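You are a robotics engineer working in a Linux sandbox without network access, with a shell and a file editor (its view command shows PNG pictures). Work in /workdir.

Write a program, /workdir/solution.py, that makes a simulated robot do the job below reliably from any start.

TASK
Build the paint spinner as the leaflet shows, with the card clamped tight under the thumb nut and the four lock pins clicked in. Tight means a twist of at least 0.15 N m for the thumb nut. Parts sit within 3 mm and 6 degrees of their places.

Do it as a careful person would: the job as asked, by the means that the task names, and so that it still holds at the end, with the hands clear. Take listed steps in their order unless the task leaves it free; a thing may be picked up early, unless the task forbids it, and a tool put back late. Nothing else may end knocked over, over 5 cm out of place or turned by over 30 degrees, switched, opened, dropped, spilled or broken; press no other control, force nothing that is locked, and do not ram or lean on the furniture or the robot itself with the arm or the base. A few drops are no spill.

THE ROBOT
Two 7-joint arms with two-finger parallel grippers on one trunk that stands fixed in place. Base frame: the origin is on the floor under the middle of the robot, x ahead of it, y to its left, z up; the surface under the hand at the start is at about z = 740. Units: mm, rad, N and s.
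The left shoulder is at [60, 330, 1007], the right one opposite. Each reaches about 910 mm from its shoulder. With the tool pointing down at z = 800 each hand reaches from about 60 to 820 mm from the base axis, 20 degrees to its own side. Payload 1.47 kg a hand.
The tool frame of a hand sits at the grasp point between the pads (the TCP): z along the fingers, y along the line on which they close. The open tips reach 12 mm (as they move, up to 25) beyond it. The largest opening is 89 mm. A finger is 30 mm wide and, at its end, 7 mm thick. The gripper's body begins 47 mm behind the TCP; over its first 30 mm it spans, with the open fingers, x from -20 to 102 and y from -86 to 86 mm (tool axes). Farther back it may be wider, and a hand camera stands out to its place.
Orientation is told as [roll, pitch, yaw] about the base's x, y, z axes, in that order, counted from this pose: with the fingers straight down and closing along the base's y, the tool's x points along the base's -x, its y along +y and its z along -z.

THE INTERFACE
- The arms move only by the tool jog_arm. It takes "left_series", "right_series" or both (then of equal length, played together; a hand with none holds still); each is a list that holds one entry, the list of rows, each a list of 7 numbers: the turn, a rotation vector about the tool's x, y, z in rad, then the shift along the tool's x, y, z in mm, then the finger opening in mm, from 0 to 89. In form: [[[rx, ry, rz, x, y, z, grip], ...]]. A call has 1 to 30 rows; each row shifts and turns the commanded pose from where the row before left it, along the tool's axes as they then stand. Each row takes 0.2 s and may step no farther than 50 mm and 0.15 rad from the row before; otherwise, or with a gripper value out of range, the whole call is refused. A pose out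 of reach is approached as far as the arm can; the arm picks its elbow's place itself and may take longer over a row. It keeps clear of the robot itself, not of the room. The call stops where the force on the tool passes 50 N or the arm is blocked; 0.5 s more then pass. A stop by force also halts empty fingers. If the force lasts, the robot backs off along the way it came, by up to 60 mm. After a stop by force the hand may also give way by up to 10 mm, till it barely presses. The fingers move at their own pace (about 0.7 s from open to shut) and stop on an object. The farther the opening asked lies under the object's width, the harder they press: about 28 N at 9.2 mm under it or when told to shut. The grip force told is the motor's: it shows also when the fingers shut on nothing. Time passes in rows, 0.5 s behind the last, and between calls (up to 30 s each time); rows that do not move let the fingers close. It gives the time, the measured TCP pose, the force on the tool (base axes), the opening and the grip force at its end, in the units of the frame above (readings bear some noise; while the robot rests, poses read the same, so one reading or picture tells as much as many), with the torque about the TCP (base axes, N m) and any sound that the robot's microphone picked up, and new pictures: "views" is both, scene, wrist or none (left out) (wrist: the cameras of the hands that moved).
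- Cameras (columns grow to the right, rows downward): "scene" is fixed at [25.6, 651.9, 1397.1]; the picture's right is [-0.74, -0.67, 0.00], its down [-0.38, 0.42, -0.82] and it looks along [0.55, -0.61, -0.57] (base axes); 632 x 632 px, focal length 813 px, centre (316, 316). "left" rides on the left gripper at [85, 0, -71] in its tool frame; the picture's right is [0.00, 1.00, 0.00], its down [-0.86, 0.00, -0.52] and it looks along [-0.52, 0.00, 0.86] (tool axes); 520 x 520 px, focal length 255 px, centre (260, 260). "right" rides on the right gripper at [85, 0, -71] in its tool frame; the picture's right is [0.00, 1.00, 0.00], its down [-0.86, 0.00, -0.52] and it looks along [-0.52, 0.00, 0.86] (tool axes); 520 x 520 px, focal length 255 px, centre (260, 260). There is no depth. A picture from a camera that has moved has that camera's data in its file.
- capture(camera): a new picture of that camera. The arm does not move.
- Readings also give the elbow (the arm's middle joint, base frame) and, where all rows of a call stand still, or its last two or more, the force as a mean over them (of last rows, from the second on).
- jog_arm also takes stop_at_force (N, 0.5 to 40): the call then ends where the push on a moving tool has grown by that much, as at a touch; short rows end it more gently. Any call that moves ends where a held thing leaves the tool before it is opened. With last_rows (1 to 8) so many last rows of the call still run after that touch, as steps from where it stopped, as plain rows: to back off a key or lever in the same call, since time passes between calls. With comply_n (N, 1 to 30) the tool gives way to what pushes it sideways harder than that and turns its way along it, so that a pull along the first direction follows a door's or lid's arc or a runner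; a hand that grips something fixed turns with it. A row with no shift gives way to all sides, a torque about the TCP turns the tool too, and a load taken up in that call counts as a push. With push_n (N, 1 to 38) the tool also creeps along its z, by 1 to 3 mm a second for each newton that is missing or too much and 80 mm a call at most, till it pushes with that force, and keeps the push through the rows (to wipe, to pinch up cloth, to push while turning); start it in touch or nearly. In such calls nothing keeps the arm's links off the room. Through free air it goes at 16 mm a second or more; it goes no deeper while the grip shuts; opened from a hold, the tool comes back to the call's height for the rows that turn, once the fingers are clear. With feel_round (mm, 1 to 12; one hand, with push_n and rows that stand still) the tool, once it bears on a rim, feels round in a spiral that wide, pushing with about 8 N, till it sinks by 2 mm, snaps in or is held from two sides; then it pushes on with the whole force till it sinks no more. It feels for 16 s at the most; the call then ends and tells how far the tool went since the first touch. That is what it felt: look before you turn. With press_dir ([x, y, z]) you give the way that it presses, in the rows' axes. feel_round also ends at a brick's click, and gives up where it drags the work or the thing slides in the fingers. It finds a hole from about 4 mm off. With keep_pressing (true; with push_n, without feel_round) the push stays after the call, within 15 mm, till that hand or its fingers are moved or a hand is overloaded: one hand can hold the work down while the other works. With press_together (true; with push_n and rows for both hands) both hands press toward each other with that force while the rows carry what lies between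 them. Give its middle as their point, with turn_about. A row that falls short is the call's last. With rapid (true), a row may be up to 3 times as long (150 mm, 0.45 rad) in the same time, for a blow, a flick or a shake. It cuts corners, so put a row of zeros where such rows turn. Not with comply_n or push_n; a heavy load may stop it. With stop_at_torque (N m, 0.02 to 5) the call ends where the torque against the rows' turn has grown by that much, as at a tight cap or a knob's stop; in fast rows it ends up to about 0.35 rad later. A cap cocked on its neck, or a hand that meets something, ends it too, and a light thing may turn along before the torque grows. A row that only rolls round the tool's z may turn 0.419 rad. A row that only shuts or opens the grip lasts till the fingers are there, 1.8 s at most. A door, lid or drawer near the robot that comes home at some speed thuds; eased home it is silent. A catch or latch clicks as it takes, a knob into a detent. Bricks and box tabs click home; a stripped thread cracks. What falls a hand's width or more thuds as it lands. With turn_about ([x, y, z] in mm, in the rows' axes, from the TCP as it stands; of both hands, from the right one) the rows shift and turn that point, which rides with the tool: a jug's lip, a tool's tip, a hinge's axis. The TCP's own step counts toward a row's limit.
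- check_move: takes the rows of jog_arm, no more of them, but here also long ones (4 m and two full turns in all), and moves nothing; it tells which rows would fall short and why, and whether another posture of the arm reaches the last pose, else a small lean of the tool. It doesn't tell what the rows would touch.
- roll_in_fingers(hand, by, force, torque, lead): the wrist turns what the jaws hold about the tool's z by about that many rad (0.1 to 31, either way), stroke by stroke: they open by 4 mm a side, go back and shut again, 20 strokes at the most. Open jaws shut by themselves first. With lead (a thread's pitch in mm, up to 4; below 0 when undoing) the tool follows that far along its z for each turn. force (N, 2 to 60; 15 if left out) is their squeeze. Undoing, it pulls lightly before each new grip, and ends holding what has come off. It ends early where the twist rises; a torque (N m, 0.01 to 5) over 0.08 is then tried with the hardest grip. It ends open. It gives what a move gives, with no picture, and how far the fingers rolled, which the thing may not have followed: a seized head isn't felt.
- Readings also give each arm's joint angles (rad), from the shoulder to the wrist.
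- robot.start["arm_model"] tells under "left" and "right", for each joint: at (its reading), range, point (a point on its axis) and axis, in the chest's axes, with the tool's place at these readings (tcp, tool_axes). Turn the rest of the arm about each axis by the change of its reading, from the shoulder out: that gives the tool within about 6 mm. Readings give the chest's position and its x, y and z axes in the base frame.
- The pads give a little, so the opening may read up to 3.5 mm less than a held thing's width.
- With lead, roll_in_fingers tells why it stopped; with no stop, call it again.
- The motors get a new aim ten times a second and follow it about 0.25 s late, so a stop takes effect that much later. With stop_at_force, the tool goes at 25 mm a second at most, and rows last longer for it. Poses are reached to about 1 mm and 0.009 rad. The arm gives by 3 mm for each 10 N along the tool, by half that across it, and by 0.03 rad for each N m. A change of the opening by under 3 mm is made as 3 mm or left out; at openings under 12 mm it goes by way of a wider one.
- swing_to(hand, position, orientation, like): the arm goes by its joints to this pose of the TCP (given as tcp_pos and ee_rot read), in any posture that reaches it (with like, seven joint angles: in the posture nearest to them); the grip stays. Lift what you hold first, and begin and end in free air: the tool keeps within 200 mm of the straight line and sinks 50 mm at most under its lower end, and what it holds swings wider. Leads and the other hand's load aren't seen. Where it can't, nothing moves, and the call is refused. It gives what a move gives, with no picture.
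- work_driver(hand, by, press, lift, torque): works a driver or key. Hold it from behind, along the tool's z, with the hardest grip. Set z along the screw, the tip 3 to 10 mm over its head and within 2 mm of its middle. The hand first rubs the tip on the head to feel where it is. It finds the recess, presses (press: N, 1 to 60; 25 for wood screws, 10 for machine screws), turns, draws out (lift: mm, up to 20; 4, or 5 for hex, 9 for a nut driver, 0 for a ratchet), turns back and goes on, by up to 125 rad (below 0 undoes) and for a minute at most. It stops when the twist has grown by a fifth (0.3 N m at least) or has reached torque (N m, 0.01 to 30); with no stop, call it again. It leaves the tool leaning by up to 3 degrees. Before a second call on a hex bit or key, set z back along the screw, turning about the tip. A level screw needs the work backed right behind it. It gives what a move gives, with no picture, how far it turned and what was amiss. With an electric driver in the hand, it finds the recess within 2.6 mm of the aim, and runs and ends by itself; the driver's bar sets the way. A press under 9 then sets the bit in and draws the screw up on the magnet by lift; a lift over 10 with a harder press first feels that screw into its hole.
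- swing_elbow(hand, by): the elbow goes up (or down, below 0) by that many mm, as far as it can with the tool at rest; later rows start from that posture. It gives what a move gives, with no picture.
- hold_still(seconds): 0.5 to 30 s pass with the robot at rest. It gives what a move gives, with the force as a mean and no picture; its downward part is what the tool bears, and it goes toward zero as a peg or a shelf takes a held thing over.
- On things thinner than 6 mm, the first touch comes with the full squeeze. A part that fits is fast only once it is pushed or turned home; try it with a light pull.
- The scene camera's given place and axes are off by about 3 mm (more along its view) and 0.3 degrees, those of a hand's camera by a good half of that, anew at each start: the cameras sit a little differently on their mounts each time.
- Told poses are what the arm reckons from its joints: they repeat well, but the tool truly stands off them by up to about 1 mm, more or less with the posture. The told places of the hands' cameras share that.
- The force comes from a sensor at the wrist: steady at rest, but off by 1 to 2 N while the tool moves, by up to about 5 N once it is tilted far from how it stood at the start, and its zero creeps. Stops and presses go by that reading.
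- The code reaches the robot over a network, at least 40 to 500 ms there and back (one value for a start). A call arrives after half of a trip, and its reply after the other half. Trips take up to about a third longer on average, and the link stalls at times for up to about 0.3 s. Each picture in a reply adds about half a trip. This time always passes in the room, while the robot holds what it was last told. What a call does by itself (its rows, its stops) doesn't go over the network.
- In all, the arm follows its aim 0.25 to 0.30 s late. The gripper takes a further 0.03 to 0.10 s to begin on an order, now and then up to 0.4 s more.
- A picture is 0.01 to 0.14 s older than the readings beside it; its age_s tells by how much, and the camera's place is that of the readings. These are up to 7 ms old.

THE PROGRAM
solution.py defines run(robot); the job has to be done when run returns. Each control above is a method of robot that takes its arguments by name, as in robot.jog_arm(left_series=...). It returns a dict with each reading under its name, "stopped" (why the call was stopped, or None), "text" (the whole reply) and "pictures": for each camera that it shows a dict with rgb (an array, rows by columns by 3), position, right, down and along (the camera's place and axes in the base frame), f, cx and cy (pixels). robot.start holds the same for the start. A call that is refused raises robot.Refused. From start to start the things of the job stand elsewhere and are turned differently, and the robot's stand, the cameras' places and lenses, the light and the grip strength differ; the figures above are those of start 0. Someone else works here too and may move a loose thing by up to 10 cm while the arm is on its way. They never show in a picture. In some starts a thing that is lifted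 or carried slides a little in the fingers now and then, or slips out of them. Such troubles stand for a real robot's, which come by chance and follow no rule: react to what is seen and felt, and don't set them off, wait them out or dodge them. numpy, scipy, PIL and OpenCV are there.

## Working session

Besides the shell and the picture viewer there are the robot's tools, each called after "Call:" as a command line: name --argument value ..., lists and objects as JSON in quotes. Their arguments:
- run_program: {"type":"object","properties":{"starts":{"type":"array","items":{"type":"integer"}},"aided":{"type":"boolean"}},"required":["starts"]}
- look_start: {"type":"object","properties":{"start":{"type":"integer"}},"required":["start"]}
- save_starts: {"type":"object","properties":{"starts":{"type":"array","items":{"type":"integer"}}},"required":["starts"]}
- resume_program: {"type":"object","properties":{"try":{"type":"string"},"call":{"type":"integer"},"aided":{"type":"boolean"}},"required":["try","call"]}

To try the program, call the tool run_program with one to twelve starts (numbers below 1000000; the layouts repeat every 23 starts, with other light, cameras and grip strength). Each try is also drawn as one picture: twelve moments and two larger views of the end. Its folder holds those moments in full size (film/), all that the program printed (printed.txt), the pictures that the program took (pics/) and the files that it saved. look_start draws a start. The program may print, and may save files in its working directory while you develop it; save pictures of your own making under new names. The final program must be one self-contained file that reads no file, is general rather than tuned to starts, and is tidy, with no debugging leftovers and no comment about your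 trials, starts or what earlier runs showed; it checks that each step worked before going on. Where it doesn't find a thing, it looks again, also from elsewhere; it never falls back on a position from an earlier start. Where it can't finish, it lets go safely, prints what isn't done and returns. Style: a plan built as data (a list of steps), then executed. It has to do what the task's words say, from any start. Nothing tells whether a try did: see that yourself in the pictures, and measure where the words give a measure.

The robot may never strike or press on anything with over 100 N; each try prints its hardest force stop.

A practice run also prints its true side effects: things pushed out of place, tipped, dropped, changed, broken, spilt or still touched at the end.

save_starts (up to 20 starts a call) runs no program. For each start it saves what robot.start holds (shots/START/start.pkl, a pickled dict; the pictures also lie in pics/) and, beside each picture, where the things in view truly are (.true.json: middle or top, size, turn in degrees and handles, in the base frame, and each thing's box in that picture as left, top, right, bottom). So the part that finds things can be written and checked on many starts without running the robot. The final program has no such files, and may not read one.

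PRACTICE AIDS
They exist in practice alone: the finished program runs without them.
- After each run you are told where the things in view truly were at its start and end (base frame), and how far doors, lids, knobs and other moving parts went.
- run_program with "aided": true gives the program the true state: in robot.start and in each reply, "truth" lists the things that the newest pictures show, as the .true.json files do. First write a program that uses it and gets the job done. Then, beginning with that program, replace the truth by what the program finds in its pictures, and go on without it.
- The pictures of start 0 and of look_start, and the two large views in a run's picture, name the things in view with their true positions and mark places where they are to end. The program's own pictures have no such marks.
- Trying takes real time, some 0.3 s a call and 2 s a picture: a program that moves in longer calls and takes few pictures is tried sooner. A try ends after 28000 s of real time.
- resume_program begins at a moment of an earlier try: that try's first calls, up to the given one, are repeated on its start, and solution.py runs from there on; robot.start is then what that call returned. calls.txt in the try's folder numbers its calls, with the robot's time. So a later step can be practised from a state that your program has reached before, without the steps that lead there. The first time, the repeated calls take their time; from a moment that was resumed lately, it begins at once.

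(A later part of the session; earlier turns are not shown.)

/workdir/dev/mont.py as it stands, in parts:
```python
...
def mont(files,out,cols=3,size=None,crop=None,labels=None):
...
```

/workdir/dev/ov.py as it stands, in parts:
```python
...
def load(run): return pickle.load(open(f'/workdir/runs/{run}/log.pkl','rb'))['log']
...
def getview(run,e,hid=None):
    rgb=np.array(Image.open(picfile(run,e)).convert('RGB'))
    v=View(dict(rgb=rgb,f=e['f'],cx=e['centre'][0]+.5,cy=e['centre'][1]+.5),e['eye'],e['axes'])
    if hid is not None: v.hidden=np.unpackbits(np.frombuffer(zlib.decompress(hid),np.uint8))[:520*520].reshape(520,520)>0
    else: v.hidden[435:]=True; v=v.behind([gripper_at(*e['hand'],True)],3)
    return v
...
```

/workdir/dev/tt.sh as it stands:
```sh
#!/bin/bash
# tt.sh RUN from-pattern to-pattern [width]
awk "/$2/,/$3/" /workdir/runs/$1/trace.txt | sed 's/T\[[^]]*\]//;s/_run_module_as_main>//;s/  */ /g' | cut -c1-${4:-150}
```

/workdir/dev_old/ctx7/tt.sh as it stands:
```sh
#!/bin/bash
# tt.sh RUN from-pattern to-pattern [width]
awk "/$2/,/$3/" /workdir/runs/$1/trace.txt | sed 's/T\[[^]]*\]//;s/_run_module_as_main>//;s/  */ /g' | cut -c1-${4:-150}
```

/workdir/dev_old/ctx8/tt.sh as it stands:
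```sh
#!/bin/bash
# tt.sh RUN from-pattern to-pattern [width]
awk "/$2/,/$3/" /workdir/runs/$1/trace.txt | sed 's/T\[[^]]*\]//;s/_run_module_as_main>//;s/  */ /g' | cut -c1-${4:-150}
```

Call:
run_program --starts '[74,75,76,77,78,79,80,81,82,83,84,85]' --aided true

```text
start 74: the program ran to its end; ended at 1012 s after 672 calls; force stops 0; side effects: none; picture: runs/052_start74/film.png
truly, at the start (base frame, mm): spinner base middle [596.0, -44.0, 768.0], turned 3.0 degrees; drip tub middle [621.0, 243.0, 755.0], turned 11.0 degrees; thrust bearing middle [383.0, 8.0, 745.0], turned -171.0 degrees; spinner platter middle [443.0, 322.0, 757.0], turned -15.0 degrees; spin card middle [421.0, -261.0, 759.0], turned -79.0 degrees; splash collar middle [624.0, -287.0, 759.0], turned 127.0 degrees; thumb nut middle [393.0, -119.0, 747.0], turned -172.0 degrees; lock pin middle [653.0, 135.0, 747.0], turned 107.0 degrees; lock pin middle [611.0, 138.0, 747.0], turned -177.0 degrees; lock pin middle [379.0, -45.0, 747.0], turned 61.0 degrees; lock pin middle [515.0, -416.0, 747.0], turned -65.0 degrees; platter rest middle [455.0, 125.0, 749.0], turned -90.0 degrees; pin holder middle [455.0, -50.0, 748.0], turned -90.0 degrees; card rest middle [421.0, -261.0, 749.0], turned -79.0 degrees; spinner leaflet middle [867.0, 57.0, 873.0], turned -92.0 degrees
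truly, at the end (base frame, mm): spinner base middle [546.0, 1.0, 768.0], turned 0.0 degrees; drip tub middle [546.0, 1.0, 777.0], turned 0.0 degrees; spinner platter middle [547.0, 1.0, 801.0], turned -69.0 degrees; spin card middle [547.0, 2.0, 802.0], turned -72.0 degrees; splash collar middle [546.0, 1.0, 806.0], turned 90.0 degrees; thumb nut middle [547.0, 1.0, 810.0], turned 144.0 degrees; lock pin middle [603.0, -57.0, 797.0], turned 56.0 degrees; lock pin middle [489.0, -56.0, 797.0], turned -29.0 degrees; lock pin middle [489.0, 59.0, 797.0], turned 27.0 degrees; lock pin middle [604.0, 58.0, 797.0], turned -45.0 degrees; platter rest middle [455.0, 125.0, 749.0], turned -90.0 degrees; card rest middle [419.0, -263.0, 749.0], turned -81.0 degrees; pin holder middle [455.0, -50.0, 748.0], turned -90.0 degrees
[59] drip tub on the boss: the tub is not where it was
[672] The paint spinner is built.
calls 672 time 1012.4

start 75: the program ran to its end; ended at 1396 s after 726 calls; force stops 0; side effects: none; picture: runs/052_start75/film.png
truly, at the start (base frame, mm): spinner base middle [657.0, -23.0, 768.0], turned -92.0 degrees; drip tub middle [743.0, 274.0, 755.0], turned 164.0 degrees; thrust bearing middle [506.0, 347.0, 745.0], turned -148.0 degrees; spinner platter middle [542.0, 221.0, 757.0], turned 22.0 degrees; spin card middle [509.0, -241.0, 759.0], turned -78.0 degrees; splash collar middle [681.0, -304.0, 759.0], turned -61.0 degrees; thumb nut middle [462.0, -353.0, 747.0], turned -145.0 degrees; lock pin middle [548.0, -25.0, 747.0], turned 16.0 degrees; lock pin middle [610.0, 87.0, 747.0], turned 17.0 degrees; lock pin middle [439.0, -54.0, 747.0], turned 138.0 degrees; lock pin middle [414.0, -267.0, 747.0], turned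 103.0 degrees; platter rest middle [505.0, 125.0, 749.0], turned -90.0 degrees; pin holder middle [505.0, -50.0, 748.0], turned -90.0 degrees; card rest middle [509.0, -241.0, 749.0], turned -78.0 degrees
truly, at the end (base frame, mm): spinner base middle [595.0, -30.0, 768.0], turned -90.0 degrees; drip tub middle [595.0, -30.0, 777.0], turned 91.0 degrees; spinner platter middle [595.0, -30.0, 801.0], turned 8.0 degrees; spin card middle [595.0, -29.0, 802.0], turned -124.0 degrees; splash collar middle [595.0, -30.0, 806.0], turned -89.0 degrees; thumb nut middle [595.0, -30.0, 810.0], turned -131.0 degrees; lock pin middle [536.0, 27.0, 797.0], turned 46.0 degrees; lock pin middle [538.0, -88.0, 797.0], turned -12.0 degrees; lock pin middle [653.0, -86.0, 797.0], turned 42.0 degrees; lock pin middle [651.0, 29.0, 797.0], turned -44.0 degrees; platter rest middle [505.0, 125.0, 749.0], turned -90.0 degrees; card rest middle [507.0, -241.0, 749.0], turned -77.0 degrees; pin holder middle [505.0, -50.0, 748.0], turned -90.0 degrees
[726] The paint spinner is built.
calls 726 time 1396.2

start 76: the program ran to its end; ended at 1127 s after 762 calls; force stops 0; side effects: none; picture: runs/052_start76/film.png
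truly, at the start (base frame, mm): spinner base middle [602.0, 65.0, 768.0], turned -91.0 degrees; drip tub middle [653.0, 231.0, 755.0], turned -14.0 degrees; thrust bearing middle [705.0, 466.0, 745.0], turned -11.0 degrees; spinner platter middle [487.0, 481.0, 757.0], turned -53.0 degrees; spin card middle [457.0, -68.0, 759.0], turned -88.0 degrees; splash collar middle [612.0, -118.0, 759.0], turned -84.0 degrees; thumb nut middle [376.0, -63.0, 747.0], turned 11.0 degrees; lock pin middle [520.0, 173.0, 747.0], turned 25.0 degrees; lock pin middle [425.0, -268.0, 747.0], turned -21.0 degrees; lock pin middle [484.0, -220.0, 747.0], turned -46.0 degrees; lock pin middle [720.0, -18.0, 747.0], turned -54.0 degrees; card rest middle [457.0, -68.0, 749.0], turned -88.0 degrees; platter rest middle [455.0, 275.0, 749.0], turned -90.0 degrees; pin holder middle [455.0, 100.0, 748.0], turned -90.0 degrees
truly, at the end (base frame, mm): spinner base middle [550.0, 60.0, 768.0], turned -90.0 degrees; drip tub middle [550.0, 60.0, 777.0], turned 1.0 degrees; spinner platter middle [550.0, 59.0, 801.0], turned -116.0 degrees; spin card middle [550.0, 58.0, 802.0], turned -117.0 degrees; splash collar middle [550.0, 60.0, 806.0], turned -89.0 degrees; thumb nut middle [550.0, 59.0, 810.0], turned 6.0 degrees; lock pin middle [492.0, 116.0, 797.0], turned 43.0 degrees; lock pin middle [608.0, 3.0, 797.0], turned 61.0 degrees; lock pin middle [607.0, 118.0, 797.0], turned -45.0 degrees; lock pin middle [494.0, 2.0, 798.0], turned 17.0 degrees; pin holder middle [455.0, 100.0, 748.0], turned -90.0 degrees; card rest middle [455.0, -71.0, 749.0], turned -90.0 degrees; platter rest middle [455.0, 275.0, 749.0], turned -90.0 degrees
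[449] far right lug: swing_to was refused: it found no way there; nothing moved
[554] near left lug: the pin is not where it was
[761] The paint spinner is built.
calls 761 time 1127.5

start 77: the program ran to its end; ended at 1065 s after 705 calls; force stops 0; side effects: none; picture: runs/052_start77/film.png
truly, at the start (base frame, mm): spinner base middle [660.0, 29.0, 768.0], turned -91.0 degrees; drip tub middle [704.0, 231.0, 755.0], turned 51.0 degrees; thrust bearing middle [628.0, 385.0, 745.0], turned 92.0 degrees; spinner platter middle [516.0, 354.0, 757.0], turned -172.0 degrees; spin card middle [523.0, -137.0, 759.0], turned -101.0 degrees; splash collar middle [793.0, -130.0, 759.0], turned -102.0 degrees; thumb nut middle [586.0, -309.0, 747.0], turned 122.0 degrees; lock pin middle [515.0, 163.0, 747.0], turned -26.0 degrees; lock pin middle [517.0, 28.0, 747.0], turned 88.0 degrees; lock pin middle [459.0, 45.0, 747.0], turned 78.0 degrees; lock pin middle [784.0, 69.0, 747.0], turned -32.0 degrees; card rest middle [523.0, -137.0, 749.0], turned -101.0 degrees; platter rest middle [555.0, 225.0, 749.0], turned -90.0 degrees; pin holder middle [555.0, 50.0, 748.0], turned -90.0 degrees
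truly, at the end (base frame, mm): spinner base middle [638.0, 0.0, 768.0], turned -90.0 degrees; drip tub middle [638.0, 0.0, 777.0], turned 0.0 degrees; spinner platter middle [637.0, 0.0, 801.0], turned 163.0 degrees; spin card middle [637.0, 1.0, 802.0], turned -87.0 degrees; splash collar middle [638.0, 0.0, 806.0], turned -90.0 degrees; thumb nut middle [637.0, 0.0, 810.0], turned 139.0 degrees; lock pin middle [581.0, 58.0, 797.0], turned 15.0 degrees; lock pin middle [696.0, 57.0, 797.0], turned 166.0 degrees; lock pin middle [696.0, -57.0, 797.0], turned 45.0 degrees; lock pin middle [581.0, -57.0, 797.0], turned -72.0 degrees; card rest middle [523.0, -140.0, 749.0], turned -99.0 degrees; platter rest middle [555.0, 225.0, 749.0], turned -90.0 degrees; pin holder middle [555.0, 50.0, 748.0], turned -90.0 degrees
[75] drip tub on the boss: the tub is not where it was
[630] near right lug: the fingers met something at the pin
[705] The paint spinner is built.
calls 705 time 1065.0

start 78: the program ran to its end; ended at 1135 s after 684 calls; force stops 0; side effects: none; picture: runs/052_start78/film.png
truly, at the start (base frame, mm): spinner base middle [630.0, -44.0, 768.0], turned -174.0 degrees; drip tub middle [657.0, 193.0, 755.0], turned -103.0 degrees; thrust bearing middle [492.0, 289.0, 745.0], turned -75.0 degrees; spinner platter middle [446.0, 102.0, 765.0], turned -90.0 degrees; spin card middle [438.0, -212.0, 759.0], turned -92.0 degrees; splash collar middle [548.0, -497.0, 759.0], turned -140.0 degrees; thumb nut middle [435.0, -327.0, 747.0], turned 133.0 degrees; lock pin middle [749.0, 31.0, 747.0], turned -62.0 degrees; lock pin middle [364.0, 207.0, 747.0], turned -67.0 degrees; lock pin middle [500.0, 177.0, 747.0],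 turned -171.0 degrees; lock pin middle [649.0, 74.0, 747.0], turned 63.0 degrees; card rest middle [438.0, -212.0, 749.0], turned -92.0 degrees; pin holder middle [455.0, -50.0, 748.0], turned -90.0 degrees; platter rest middle [446.0, 102.0, 749.0], turned -90.0 degrees
truly, at the end (base frame, mm): spinner base middle [555.0, -9.0, 768.0], turned 180.0 degrees; drip tub middle [554.0, -9.0, 777.0], turned -90.0 degrees; spinner platter middle [555.0, -9.0, 801.0], turned -96.0 degrees; spin card middle [555.0, -8.0, 802.0], turned -124.0 degrees; splash collar middle [555.0, -9.0, 806.0], turned 180.0 degrees; thumb nut middle [555.0, -9.0, 810.0], turned 143.0 degrees; lock pin middle [497.0, -66.0, 798.0], turned -40.0 degrees; lock pin middle [611.0, -66.0, 797.0], turned 43.0 degrees; lock pin middle [612.0, 48.0, 797.0], turned -38.0 degrees; lock pin middle [497.0, 49.0, 797.0], turned 45.0 degrees; card rest middle [439.0, -213.0, 749.0], turned -90.0 degrees; platter rest middle [446.0, 102.0, 749.0], turned -90.0 degrees; pin holder middle [455.0, -50.0, 748.0], turned -90.0 degrees
[684] The paint spinner is built.
calls 684 time 1134.6

start 79: the program ran to its end; ended at 1218 s after 673 calls; force stops 0; side effects: none; picture: runs/052_start79/film.png
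truly, at the start (base frame, mm): spinner base middle [610.0, -17.0, 768.0], turned -100.0 degrees; drip tub middle [656.0, 330.0, 755.0], turned -30.0 degrees; thrust bearing middle [603.0, 127.0, 745.0], turned 86.0 degrees; spinner platter middle [481.0, 371.0, 757.0], turned -114.0 degrees; spin card middle [574.0, -212.0, 759.0], turned -97.0 degrees; splash collar middle [751.0, -235.0, 759.0], turned -136.0 degrees; thumb nut middle [430.0, -66.0, 747.0], turned -47.0 degrees; lock pin middle [674.0, 108.0, 747.0], turned 7.0 degrees; lock pin middle [710.0, 72.0, 747.0], turned 26.0 degrees; lock pin middle [719.0, -95.0, 747.0], turned -141.0 degrees; lock pin middle [448.0, 26.0, 747.0], turned 124.0 degrees; card rest middle [574.0, -212.0, 749.0], turned -97.0 degrees; platter rest middle [505.0, 175.0, 749.0], turned -90.0 degrees; pin holder middle [505.0, 0.0, 748.0], turned -90.0 degrees
truly, at the end (base frame, mm): spinner base middle [595.0, 0.0, 768.0], turned -90.0 degrees; drip tub middle [595.0, 0.0, 777.0], turned 1.0 degrees; spinner platter middle [595.0, 0.0, 801.0], turned -156.0 degrees; spin card middle [595.0, 1.0, 802.0], turned -104.0 degrees; splash collar middle [595.0, 0.0, 806.0], turned -89.0 degrees; thumb nut middle [595.0, 0.0, 810.0], turned -75.0 degrees; lock pin middle [539.0, -58.0, 797.0], turned -26.0 degrees; lock pin middle [653.0, -56.0, 797.0], turned 30.0 degrees; lock pin middle [536.0, 56.0, 797.0], turned 31.0 degrees; lock pin middle [651.0, 59.0, 797.0], turned -44.0 degrees; platter rest middle [505.0, 175.0, 749.0], turned -90.0 degrees; card rest middle [573.0, -215.0, 749.0], turned -95.0 degrees; pin holder middle [505.0, 0.0, 748.0], turned -90.0 degrees
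[673] The paint spinner is built.
calls 673 time 1218.2

start 80: the program ran to its end; ended at 982 s after 662 calls; force stops 0; side effects: none; picture: runs/052_start80/film.png
truly, at the start (base frame, mm): spinner base middle [638.0, 26.0, 768.0], turned -25.0 degrees; drip tub middle [668.0, 390.0, 755.0], turned -141.0 degrees; thrust bearing middle [532.0, 354.0, 745.0], turned 59.0 degrees; spinner platter middle [448.0, 204.0, 757.0], turned 3.0 degrees; spin card middle [564.0, -192.0, 759.0], turned -99.0 degrees; splash collar middle [742.0, -267.0, 759.0], turned 155.0 degrees; thumb nut middle [447.0, -175.0, 747.0], turned -104.0 degrees; lock pin middle [725.0, 149.0, 747.0], turned -102.0 degrees; lock pin middle [694.0, -137.0, 747.0], turned -44.0 degrees; lock pin middle [569.0, 153.0, 747.0], turned 8.0 degrees; lock pin middle [433.0, 5.0, 747.0], turned -82.0 degrees; card rest middle [564.0, -192.0, 749.0], turned -99.0 degrees; platter rest middle [505.0, 225.0, 749.0], turned -90.0 degrees; pin holder middle [505.0, 50.0, 748.0], turned -90.0 degrees
truly, at the end (base frame, mm): spinner base middle [596.0, -1.0, 768.0], turned 1.0 degrees; drip tub middle [596.0, -1.0, 777.0], turned -179.0 degrees; spinner platter middle [596.0, -1.0, 801.0], turned -25.0 degrees; spin card middle [596.0, 0.0, 802.0], turned -108.0 degrees; splash collar middle [596.0, -1.0, 806.0], turned -179.0 degrees; thumb nut middle [596.0, -1.0, 810.0], turned -122.0 degrees; lock pin middle [539.0, -59.0, 797.0], turned -28.0 degrees; lock pin middle [538.0, 56.0, 797.0], turned -132.0 degrees; lock pin middle [654.0, -57.0, 797.0], turned 44.0 degrees; lock pin middle [652.0, 57.0, 797.0], turned -46.0 degrees; platter rest middle [505.0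, 225.0, 749.0], turned -90.0 degrees; pin holder middle [505.0, 50.0, 748.0], turned -90.0 degrees; card rest middle [564.0, -194.0, 749.0], turned -98.0 degrees
[494] near left lug: the pin is not where it was
[662] The paint spinner is built.
calls 662 time 981.8

start 81: the program ran to its end; ended at 632 s after 407 calls; force stops 0; side effects: none; picture: runs/052_start81/film.png
truly, at the start (base frame, mm): spinner base middle [559.0, -119.0, 768.0], turned 175.0 degrees; drip tub middle [663.0, 151.0, 755.0], turned -19.0 degrees; thrust bearing middle [544.0, 123.0, 745.0], turned 160.0 degrees; spinner platter middle [395.0, 229.0, 757.0], turned 42.0 degrees; spin card middle [401.0, -283.0, 759.0], turned -79.0 degrees; splash collar middle [617.0, -288.0, 759.0], turned -94.0 degrees; thumb nut middle [509.0, -391.0, 747.0], turned -72.0 degrees; lock pin middle [399.0, -113.0, 747.0], turned -33.0 degrees; lock pin middle [513.0, 214.0, 747.0], turned 170.0 degrees; lock pin middle [518.0, 77.0, 747.0], turned 74.0 degrees; lock pin middle [690.0, -85.0, 747.0], turned -131.0 degrees; card rest middle [401.0, -283.0, 749.0], turned -79.0 degrees; pin holder middle [455.0, -100.0, 748.0], turned -90.0 degrees; platter rest middle [455.0, 75.0, 749.0], turned -90.0 degrees
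truly, at the end (base frame, mm): spinner base middle [586.0, -20.0, 768.0], turned 180.0 degrees; drip tub middle [586.0, -20.0, 777.0], turned 1.0 degrees; spinner platter middle [586.0, -20.0, 801.0], turned 28.0 degrees; spin card middle [586.0, -20.0, 802.0], turned -65.0 degrees; splash collar middle [617.0, -288.0, 759.0], turned -94.0 degrees; thumb nut middle [607.0, -33.0, 819.0], turned -38.0 degrees; lock pin middle [399.0, -113.0, 747.0], turned -33.0 degrees; lock pin middle [513.0, 214.0, 747.0], turned 170.0 degrees; lock pin middle [518.0, 77.0, 747.0], turned 74.0 degrees; pin holder middle [455.0, -100.0, 748.0], turned -90.0 degrees; platter rest middle [455.0, 75.0, 749.0], turned -90.0 degrees; card rest middle [398.0, -283.0, 749.0], turned -82.0 degrees
[190] thumb nut on the stud: the nut does not sit right
[198] thumb nut on the stud: the fingers missed the nut
[207] thumb nut on the stud: the fingers missed the nut
[214] thumb nut on the stud: the nut is not where it was
[235] thumb nut on the stud: the nut slipped out of the fingers
[293] thumb nut on the stud: the nut is not to be seen
[348] thumb nut on the stud: the nut is not to be seen
[404] thumb nut on the stud: the nut is not to be seen
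[407] Not done: thumb nut on the stud; tighten the thumb nut; splash collar on the tub; far left lug; far 
calls 407 time 632.3

start 82: the program ran to its end; ended at 989 s after 671 calls; force stops 0; side effects: none; picture: runs/052_start82/film.png
truly, at the start (base frame, mm): spinner base middle [682.0, 9.0, 768.0], turned -127.0 degrees; drip tub middle [735.0, 220.0, 755.0], turned 108.0 degrees; thrust bearing middle [475.0, 144.0, 745.0], turned -3.0 degrees; spinner platter middle [561.0, 380.0, 757.0], turned 61.0 degrees; spin card middle [555.0, -175.0, 759.0], turned -90.0 degrees; splash collar middle [717.0, -211.0, 759.0], turned 159.0 degrees; thumb nut middle [494.0, -310.0, 747.0], turned 110.0 degrees; lock pin middle [465.0, -137.0, 747.0], turned -52.0 degrees; lock pin middle [468.0, -11.0, 747.0], turned -41.0 degrees; lock pin middle [563.0, -303.0, 747.0], turned -158.0 degrees; lock pin middle [489.0, 32.0, 747.0], turned -42.0 degrees; platter rest middle [555.0, 175.0, 749.0], turned -90.0 degrees; pin holder middle [555.0, 0.0, 748.0], turned -90.0 degrees; card rest middle [555.0, -175.0, 749.0], turned -90.0 degrees
truly, at the end (base frame, mm): spinner base middle [640.0, -1.0, 768.0], turned -90.0 degrees; drip tub middle [640.0, -1.0, 777.0], turned 90.0 degrees; spinner platter middle [640.0, -1.0, 801.0], turned 18.0 degrees; spin card middle [641.0, 0.0, 802.0], turned -149.0 degrees; splash collar middle [640.0, -1.0, 806.0], turned 180.0 degrees; thumb nut middle [640.0, -1.0, 810.0], turned 114.0 degrees; lock pin middle [583.0, 56.0, 797.0], turned 29.0 degrees; lock pin middle [697.0, -58.0, 797.0], turned 47.0 degrees; lock pin middle [698.0, 56.0, 797.0], turned -45.0 degrees; lock pin middle [583.0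, -58.0, 797.0], turned -28.0 degrees; card rest middle [556.0, -176.0, 749.0], turned -89.0 degrees; platter rest middle [555.0, 175.0, 749.0], turned -90.0 degrees; pin holder middle [555.0, 0.0, 748.0], turned -90.0 degrees
[177] thumb nut on the stud: the nut is not where it was
[671] The paint spinner is built.
calls 671 time 988.9

start 83: the program ran to its end; ended at 617 s after 359 calls; force stops 0; side effects: none; picture: runs/052_start83/film.png
truly, at the start (base frame, mm): spinner base middle [710.0, 106.0, 768.0], turned -177.0 degrees; drip tub middle [837.0, 282.0, 755.0], turned 116.0 degrees; thrust bearing middle [497.0, 260.0, 745.0], turned 105.0 degrees; spinner platter middle [512.0, 195.0, 758.0], turned -37.0 degrees; spin card middle [514.0, -203.0, 759.0], turned -80.0 degrees; splash collar middle [737.0, -74.0, 759.0], turned -40.0 degrees; thumb nut middle [701.0, -299.0, 747.0], turned -68.0 degrees; lock pin middle [546.0, -110.0, 747.0], turned 157.0 degrees; lock pin middle [469.0, -90.0, 747.0], turned -110.0 degrees; lock pin middle [484.0, 22.0, 747.0], turned 101.0 degrees; lock pin middle [617.0, -254.0, 747.0], turned -155.0 degrees; platter rest middle [555.0, 175.0, 749.0], turned -90.0 degrees; pin holder middle [555.0, 0.0, 748.0], turned -90.0 degrees; card rest middle [514.0, -203.0, 749.0], turned -80.0 degrees
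truly, at the end (base frame, mm): drip tub middle [645.0, 0.0, 777.0], turned 0.0 degrees; spinner platter middle [645.0, 0.0, 801.0], turned -63.0 degrees; spin card middle [644.0, 0.0, 802.0], turned -69.0 degrees; splash collar middle [595.0, -440.0, 759.0], turned 0.0 degrees; lock pin middle [546.0, -110.0, 747.0], turned 157.0 degrees; lock pin middle [469.0, -90.0, 747.0], turned -110.0 degrees; lock pin middle [484.0, 22.0, 747.0], turned 101.0 degrees; lock pin middle [617.0, -254.0, 747.0], turned -155.0 degrees; card rest middle [513.0, -205.0, 749.0], turned -80.0 degrees; platter rest middle [555.0, 175.0, 749.0], turned -90.0 degrees; pin holder middle [555.0, 0.0, 748.0], turned -90.0 degrees
[318] tighten the thumb nut: the spinner is not to be seen
[323] tighten the thumb nut: the spinner is not to be seen
[328] tighten the thumb nut: the spinner is not to be seen
[333] tighten the thumb nut: the spinner is not to be seen
[338] tighten the thumb nut: the spinner is not to be seen
[343] tighten the thumb nut: the spinner is not to be seen
[348] tighten the thumb nut: the spinner is not to be seen
[353] tighten the thumb nut: the spinner is not to be seen
[359] Not done: tighten the thumb nut; splash collar on the tub; far left lug; far right lug; near left lu
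calls 359 time 616.5

start 84: the program ran to its end; ended at 1135 s after 764 calls; force stops 0; side effects: none; picture: runs/052_start84/film.png
truly, at the start (base frame, mm): spinner base middle [717.0, 76.0, 768.0], turned -14.0 degrees; drip tub middle [721.0, 262.0, 755.0], turned 81.0 degrees; thrust bearing middle [525.0, 304.0, 745.0], turned 142.0 degrees; spinner platter middle [490.0, 220.0, 758.0], turned 96.0 degrees; spin card middle [516.0, -112.0, 759.0], turned -93.0 degrees; splash collar middle [669.0, -108.0, 759.0], turned 83.0 degrees; thumb nut middle [728.0, -307.0, 747.0], turned -109.0 degrees; lock pin middle [475.0, 344.0, 747.0], turned -142.0 degrees; lock pin middle [614.0, -251.0, 747.0], turned 72.0 degrees; lock pin middle [680.0, -222.0, 747.0], turned 40.0 degrees; lock pin middle [455.0, 47.0, 747.0], turned -28.0 degrees; card rest middle [516.0, -112.0, 749.0], turned -93.0 degrees; platter rest middle [531.0, 196.0, 749.0], turned -80.0 degrees; pin holder middle [505.0, 50.0, 748.0], turned -90.0 degrees
truly, at the end (base frame, mm): spinner base middle [595.0, 69.0, 768.0], turned 0.0 degrees; drip tub middle [595.0, 69.0, 777.0], turned 91.0 degrees; spinner platter middle [595.0, 69.0, 801.0], turned 67.0 degrees; spin card middle [595.0, 69.0, 802.0], turned -133.0 degrees; splash collar middle [595.0, 69.0, 806.0], turned 91.0 degrees; thumb nut middle [595.0, 69.0, 810.0], turned -97.0 degrees; lock pin middle [653.0, 13.0, 797.0], turned 47.0 degrees; lock pin middle [652.0, 127.0, 797.0], turned -29.0 degrees; lock pin middle [539.0, 11.0, 797.0], turned -72.0 degrees; lock pin middle [537.0, 126.0, 797.0], turned 43.0 degrees; card rest middle [517.0, -115.0, 749.0], turned -92.0 degrees; platter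 rest middle [531.0, 196.0, 749.0], turned -80.0 degrees; pin holder middle [505.0, 50.0, 748.0], turned -90.0 degrees
[42] stand the base there: the left hand was stopped: stopped in row 5 (left hand): the held thing left t
[523] near left lug: the right hand was stopped: stopped in row 26 (right hand): the held thing left the t
[632] near right lug: the pin does not lie as it seemed
[764] The paint spinner is built.
calls 764 time 1135.2

start 85: the program ran to its end; ended at 1251 s after 678 calls; force stops 0; side effects: none; picture: runs/052_start85/film.png
truly, at the start (base frame, mm): spinner base middle [691.0, 154.0, 768.0], turned -97.0 degrees; drip tub middle [771.0, 402.0, 755.0], turned -68.0 degrees; thrust bearing middle [601.0, 512.0, 745.0], turned 148.0 degrees; spinner platter middle [510.0, 282.0, 765.0], turned -96.0 degrees; spin card middle [490.0, -67.0, 759.0], turned -79.0 degrees; splash collar middle [686.0, -32.0, 759.0], turned 125.0 degrees; thumb nut middle [517.0, -217.0, 747.0], turned 60.0 degrees; lock pin middle [576.0, 173.0, 747.0], turned -84.0 degrees; lock pin middle [436.0, 119.0, 747.0], turned 45.0 degrees; lock pin middle [515.0, 446.0, 747.0], turned 131.0 degrees; lock pin middle [604.0, -247.0, 747.0], turned -57.0 degrees; card rest middle [490.0, -67.0, 749.0], turned -79.0 degrees; pin holder middle [505.0, 100.0, 748.0], turned -90.0 degrees; platter rest middle [508.0, 256.0, 749.0], turned -126.0 degrees
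truly, at the end (base frame, mm): spinner base middle [625.0, 0.0, 768.0], turned -90.0 degrees; drip tub middle [625.0, 0.0, 777.0], turned -89.0 degrees; spinner platter middle [625.0, 0.0, 801.0], turned -154.0 degrees; spin card middle [625.0, 0.0, 802.0], turned -72.0 degrees; splash collar middle [625.0, 0.0, 806.0], turned -179.0 degrees; thumb nut middle [625.0, 0.0, 810.0], turned 42.0 degrees; lock pin middle [568.0, -58.0, 797.0], turned -27.0 degrees; lock pin middle [567.0, 57.0, 797.0], turned 30.0 degrees; lock pin middle [683.0, -56.0, 797.0], turned 28.0 degrees; lock pin middle [681.0, 58.0, 797.0], turned -19.0 degrees; pin holder middle [505.0, 100.0, 748.0], turned -90.0 degrees; card rest middle [489.0, -70.0, 749.0], turned -80.0 degrees; platter rest middle [508.0, 256.0, 749.0], turned -126.0 degrees
[110] bearing on the spindle: the left hand was stopped: stopped in row 18 (left hand): the held thing lef
[678] The paint spinner is built.
calls 678 time 1250.5
```

```bash
cd /workdir; dev/tt.sh 052_start81 "STEP 7" "slipped" 165 | grep -v "lies_otherwise" | head -64
```

```text
== STEP 7 put the thumb nut on the stud (call 163)
 164 256s r travel>swing_over>follow p[ 557.7 -126.2 949.7] w12.8 F[ 0.3 -2.3 -0.2] q[-0.3 0.3 0.3 2.2 1.6 1.2 -0.9] 
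 165 259s r travel>swing_over>swing p[ 499.8 -420.2 960.3] w12.8 F[0.1 0. 0.1] q[-0.3 -0.1 0.1 2.1 0. 1.1 -0.2] 
 166 261s r park>travel>follow p[ 499.8 -419.8 960.1] w12.8 F[0.1 0.2 0.2] q[-0.3 -0.1 0.1 2.1 0. 1.1 -0.2] 
 167 265s l park>travel>follow p[499.4 420.6 959.1] w0.0 F[0.3 0. 0. ] q[-0. -0.1 -0.2 2.1 -0. 1.1 -0.2] 
 168 268s r approach>travel>follow p[ 508.3 -391. 798.8] w42.8 F[0.1 0.1 0.3] q[-0.3 0.2 0.1 2.3 -0. 0.6 0.2] 
 look #30 call 170 right q[-0.27 0.23 0.13 2.3 -0.04 0.62 0.15]
 fit measure nut p[ 508.66 -390.75 740. ] moved [0.28 0.66 0. ] turned 0.0 tilt 0.0 q0.86 err [-0.3 0.2 0.2] tilt0
 fit measure nut p[ 508.69 -390.78 740. ] moved [0.16 0.07 0. ] turned 0.0 tilt 0.0 q0.86 err [-0.3 0.2 0.2] tilt0
 171 272s r seat>take_for>take p[ 508.2 -390. 767.3] w42.8 F[0.1 0.1 0.2] q[-0.3 0.3 0.1 2.3 -0.1 0.5 0.2] 
 172 273s r take_for>take>settle p[ 508.5 -390.8 767.4] w42.8 F[0. 0. 0.1] q[-0.3 0.3 0.1 2.3 -0.1 0.5 0.2] 
 173 274s r take_for>take>set_grip p[ 508.5 -390.8 767.4] w32.4 F[-0.1 0.1 0.2] q[-0.3 0.3 0.1 2.3 -0.1 0.5 0.2] 
 look #31 call 175 right q[-0.26 0.3 0.12 2.31 -0.07 0.53 0.18]
 fit note_load nut p[ 508.46 -390.94 740. ] moved [-0.21 -0.09 -0. ] turned 0.0 tilt 0.0 q0.76 err [-0.5 0.1 0.3] tilt0
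 176 277s r take_for>take>shift p[ 508.3 -391. 790. ] w32.4 F[0. 0.1 0.1] q[-0.3 0.2 0.1 2.3 -0.1 0.6 0.2] 
 177 281s r seat>travel>follow p[586. -19.8 890. ] w32.4 F[0.1 0.1 0. ] q[ 0.2 0.6 0.4 1.5 -0.2 1.1 0.1] 
 look #32 call 179 right q[ 0.23 0.58 0.39 1.51 -0.24 1.1 0.13]
 fit check_load nut p[585.89 -20.4 863.35] moved [ 0.01 -0.02 0.74] turned 0.0 tilt 0.2 q0.47 err [-0.1 -0.4 0.6] tilt0
 fit check_load nut p[585.89 -20.4 863.25] moved [ 0.01 -0.02 3.65] turned 0.0 tilt 0.2 q0.45 err [-0.1 -0.4 0.5] tilt0
 fit check_load nut p[585.85 -20.34 854.97] moved [-0.03 0.05 -1.63] turned 0.0 tilt 0.2 q0.25 err [-0.1 -0.3 -7.8] tilt0
 fit check_load nut p[585.86 -20.34 854.86] moved [-0.03 0.05 1.26] turned 0.0 tilt 0.2 q0.25 err [-0.1 -0.3 -7.9] tilt0
 fit follow_spinner tub p[585.67 -19.95 762. ] moved [-1.27 0.92 0. ] turned 0.2 tilt 0.0 q0.65 err [-0.3 0. 0. ] tilt0 dyaw 0.0
 180 284s r seat>travel>follow p[584.6 -19.7 889.8] w32.4 F[0. 0. 0.2] q[ 0.2 0.6 0.4 1.5 -0.2 1.1 0.1] 
 181 286s r seat p[584.5 -18.9 852.8] w32.4 F[0.2 0.1 0.2] q[ 0.2 0.6 0.4 1.6 -0.3 1. 0.1] 
 look #33 call 183 right q[ 0.24 0.62 0.38 1.56 -0.26 1.01 0.14]
 fit check_load nut p[584.59 -19.19 826.73] moved [ 0.01 -0.02 0.82] turned 0.0 tilt 0.2 q0.43 err [-0.4 -0.2 1. ] tilt0
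 fit check_load nut p[584.59 -19.19 826.66] moved [ 0. -0.01 3.76] turned 0.0 tilt 0.2 q0.43 err [-0.4 -0.2 0.9] tilt0
 fit check_load nut p[584.56 -19.14 818.27] moved [-0.03 0.05 -1.63] turned 0.0 tilt 0.2 q0.23 err [-0.4 -0.1 -7.5] tilt0
 fit check_load nut p[584.58 -19.17 818.29] moved [-0.01 0.02 1.39] turned 0.0 tilt 0.2 q0.23 err [-0.4 -0.2 -7.5] tilt0
 fit check_load nut p[581.33 -21.41 816.17] moved [-3.25 -2.24 -9.73] turned 15.2 tilt 15.0 q0.50 err [-5.3 -3.4 -9.8] tilt0
 184 288s r seat>lower_in>settle p[596.9 -13. 855. ] w32.4 F[0.3 0. 0.4] q[ 0.4 0.9 0.3 1. -0.3 1.5 0.1] 
 185 292s r seat>lower_in>shift p[596.6 -13. 847. ] w32.4 F[0.3 0. 0.4] q[ 0.4 0.9 0.3 1. -0.3 1.5 0.1] 
 186 294s r seat>lower_in>shift p[596.8 -12.9 844. ] w32.4 F[0. 0. 0.5] q[ 0.4 0.9 0.3 1. -0.3 1.5 0.1] 
 187 295s r seat>let_go>set_grip p[596.9 -12.9 844.1] w41.9 F[0.3 0. 0.4] q[ 0.4 1. 0.3 1. -0.3 1.5 0.1] 
 188 297s r seat>let_go>shift p[596.6 -12.6 888.6] w41.9 F[ 0.1 -0.1 0.2] q[ 0.4 0.9 0.3 0.9 -0.2 1.6 0.1] 
 look #34 call 190 right q[ 0.38 0.94 0.33 0.87 -0.24 1.64 0.09]
 fit follow_spinner tub p[585.49 -19.9 762. ] moved [-0.18 0.05 0. ] turned 0.1 tilt 0.0 q0.51 err [-0.5 0.1 0. ] tilt0 dyaw -0.0
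 fit confirm nut p[588.74 -13.19 809.34] moved [ 3.34 6.75 -3.66] turned 0.8 tilt 0.8 q0.75 err [-3.2 -1.1 -2.4] tilt46
!! put the thumb nut on the stud: the nut does not sit right
 191 301s r approach>travel>follow p[589. -12.9 868.3] w41.9 F[0.1 0. 0.2] q[ 0.3 0.6 0.4 1.5 -0.2 1.1 0.1] 
 look #35 call 193 right q[ 0.27 0.63 0.36 1.49 -0.25 1.07 0.15]
 fit measure nut p[588.79 -13.63 806.75] moved [ 0.05 -0.44 -2.59] turned 1.6 tilt 2.1 q0.70 err [-3.2 -1.4 -5. ] tilt46
 fit measure nut p[588.8 -13.62 806.77] moved [-2.05 -1.01 -2.57] turned 1.6 tilt 2.1 q0.70 err [-3.2 -1.4 -5. ] tilt46
 194 303s r take_for>take>settle p[589. -11.5 866.6] w41.9 F[0.1 0.1 0.4] q[ 0.3 0.6 0.4 1.5 -0.3 1.1 0.2] 
 195 306s r seat>take_for>take p[589.6 -12.6 834. ] w41.9 F[0.1 0.1 0.2] q[ 0.3 0.7 0.3 1.5 -0.3 1. 0.2] 
 196 307s r take_for>take>set_grip p[589.3 -12.8 834.3] w34.4 F[0.2 0. 0.2] q[ 0.3 0.7 0.3 1.5 -0.3 1. 0.2] 
 197 308s r take_for>take>set_grip p[589.3 -12.7 834.4] w42.8 F[0.1 0. 0.2] q[ 0.3 0.7 0.3 1.5 -0.3 1. 0.2] 
 198 309s r seat>take_for>take p[589.2 -11.5 866.3] w42.8 F[0.1 0. 0. ] q[ 0.3 0.6 0.4 1.5 -0.3 1.1 0.2] 
!! put the thumb nut on the stud: the fingers missed the nut
 199 313s r approach>travel>follow p[589.5 -11.3 865.3] w42.8 F[0.2 0.2 0.3] q[ 0.2 0.7 0.5 1.5 -0.4 1.1 -0.8] 
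 look #36 call 201 right q[ 0.16 0.68 0.53 1.47 -0.39 1.12 -0.81]
 fit measure nut p[592.21 -12.1 813.91] moved [3.42 1.53 7.17] turned 1.8 tilt 1.4 q0.74 err [0.1 0. 2.2] tilt47
 fit measure nut p[592.23 -12.16 813.85] moved [-0.76 5.82 7.11] turned 1.7 tilt 1.5 q0.74 err [ 0.1 -0. 2.1] tilt47
 202 315s r take_for>take>settle p[590.4 -12.3 872.8] w42.8 F[-0.2 0. 0.1] q[ 0.1 0.7 0.5 1.5 -0.4 1.1 -0.8] 
 203 316s r take_for>take>settle p[591.4 -10.8 873. ] w42.8 F[0. 0.1 0.2] q[ 0.2 0.7 0.5 1.5 -0.4 1.1 -0.8] 
 204 319s r seat>take_for>take p[592.2 -11.6 840.3] w42.8 F[0.2 0. 0.2] q[ 0.2 0.7 0.5 1.5 -0.4 1. -0.8] 
 205 320s r take_for>take>set_grip p[592.2 -11.5 840.8] w34.4 F[0.2 0.1 0.3] q[ 0.2 0.7 0.5 1.5 -0.4 1. -0.8] 
 206 321s r take_for>take>set_grip p[592.2 -11.5 840.7] w43.2 F[-0.1 0.1 0.2] q[ 0.2 0.7 0.5 1.5 -0.4 1. -0.8] 
 207 322s r seat>take_for>take p[591.3 -11.8 871.7] w43.2 F[ 0.1 -0.1 0. ] q[ 0.2 0.7 0.5 1.5 -0.4 1.1 -0.8] 
!! put the thumb nut on the stud: the fingers missed the nut
 208 327s r park>travel>follow p[ 498.2 -419.1 961. ] w43.2 F[0.2 0.2 0. ] q[-0.4 -0.1 0.2 2.1 0. 1.1 -0.2] 
 209 332s l approach>travel>follow p[592.2 -11.5 874.3] w42.8 F[ 0.3 -0.2 0.1] q[ 0.4 0.6 0.3 1.4 -0.2 1.1 -1.4] 
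 look #37 call 211 left q[ 0.36 0.64 0.28 1.45 -0.19 1.06 -1.4 ]
 fit measure nut p[591.93 -14.77 823.01] moved [-0.3 -2.61 9.16] turned 3.6 tilt 2.8 q0.36 err [ 0.2 -2.6 11.3] tilt46
```

```bash
cd /workdir; dev/tt.sh 052_start83 "STEP 8" "call 323" 165 | awk 'NR<14 || /look|fit|!!|twist/' | tail -42; 
```

```text
== STEP 8 tighten the thumb nut (call 218)
 219 328s r park>travel>follow p[ 499.5 -419.7 960.3] w41.6 F[ 0.4 -0.6 -0.2] q[-0.1 -0.1 -0.1 2.1 -0. 1.1 -0.2] 
 220 329s l travel>swing_over>follow p[499.8 420.2 959.9] w0.0 F[ 0.5 -0.1 -0.1] q[-0.2 -0.1 0. 2.1 0. 1.1 -0.2] 
 221 332s l travel>swing_over>swing p[579.6 97.5 949.9] w0.0 F[ 0.1 0.5 -0.6] q[ 0. 0.4 0. 1.9 1.4 1.4 -0.8] 
 222 334s l tighten_nut>travel>follow p[648. 98.8 826.9] w0.0 F[ 0. 0.1 -0.4] q[ 0. 0.9 0. 1.6 1.4 1.3 -0.8] 
 223 338s r tighten_nut>travel>follow p[644.7 1.3 872.3] w38.8 F[ 0.4 -0.7 -0.3] q[ 0.4 0.8 0.1 1.1 -0.1 1.2 0.6] 
 look #39 call 225 right q[ 0.45 0.82 0.12 1.12 -0.09 1.21 0.56]
 fit follow_spinner tub p[645.52 0.47 762. ] moved [-1.28 -0.68 0. ] turned 0.1 tilt 0.0 q0.38 err [-0.5 0.5 0. ] tilt0 dyaw -0.1
 fit watch_nut nut p[644.86 0.76 812.45] moved [ 0.22 0.87 -0.55] turned 0.0 tilt 0.0 q0.73 err [-1.1 -0.2 -0.3] tilt0
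 fit watch_nut nut p[645.46 1.46 813. ] moved [0.82 1.58 0. ] turned 0.0 tilt 0.0 q0.80 err [-0.5 0.5 0.2] tilt0
 226 341s l tighten_nut p[646.8 97.6 827. ] w0.0 F[ 0.2 0.6 -0.4] q[ 0. 0.9 0. 1.6 1.4 1.3 -0.8] 
 227 343s l tighten_nut p[646.1 67.1 820.1] w0.0 F[ 0.4 0.2 -0.2] q[ 0. 0.9 0.1 1.6 1.4 1.3 -0.8] 
 228 346s r tighten_nut>run_down>roll p[646.2 1. 872.8] w38.8 F[ 0.5 -0.8 -0.2] q[ 0.2 0.9 0.6 1.1 -0.5 1.3 -2.5] 
 twist [0.1 0.06 0. ] holder [-0.4 0.8 0. ] [647.2 67.3 819.8]
 twist [-0.14 0. 0.07] holder [0.4 2. 8.7] [649.2 67. 813.5]
 twist [-0.13 0.06 0.09] holder [0.8 1.7 8.1] [649.4 67.2 813.2]
 twist [-0.18 0.06 0.13] holder [1.9 1.6 8.4] [649.6 67.2 813.2]
 twist [-0.19 0.06 0.14] holder [2. 1.4 8.1] [650. 67.4 813.3]
 twist [-0.16 0.04 0.17] holder [3. 1.5 7.7] [650.4 67.7 813.2]
 twist [-0.18 0.07 0.17] holder [3.9 1. 9.1] [650.6 67.5 812.8]
 twist [-0.12 0.09 0.18] holder [4. 1. 8.7] [650.5 67.5 812.4]
 twist [-0.12 0.04 0.2 ] holder [4.2 0.8 8.4] [650.6 67.5 812.4]
 twist [-0.11 0.03 0.2 ] holder [4.1 0.8 8.2] [650.6 67.5 812.3]
 look #40 call 318 right q[ 0.55 0.81 -0.04 1.13 0.02 1.2 0.8 ]
 fit follow_spinner tub p[645.07 0.15 762. ] moved [-0.39 -0.06 0. ] turned 0.2 tilt 0.0 q0.37 err [0.1 0.2 0. ] tilt0 dyaw -0.2
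!! tighten the thumb nut: the spinner is not to be seen
 look #41 call 323 right q[ 0.51 0.83 0.02 1.13 -0.02 1.18 0.52]
```

```bash
cd /workdir; cat > dev/mk_mask.py <<'E'
import sys; sys.path.insert(0,'/workdir/dev')
from ov import *
ims=[];lab=[]
for a in sys.argv[1:]:
    run,k,col=a.split('/'); e=load(run)[int(k)]; v=getview(run,e)
    im=v.rgb.astype(np.uint8).copy(); m=v.masks[col]
    im2=im.copy(); im2[m]=(255,255,0); im2[v.hidden]//=3
    ims+= [cv2.resize(im,(400,400),interpolation=cv2.INTER_AREA),cv2.resize(im2,(400,400),interpolation=cv2.INTER_AREA)]; lab+=[a,col]
mont(ims,'/workdir/tmp/a.png',4,labels=lab)
E
python3 dev/mk_mask.py 052_start81/33/red 052_start81/31/red 052_start83/40/teal 052_start81/34/teal
```

```text
(no output)
```

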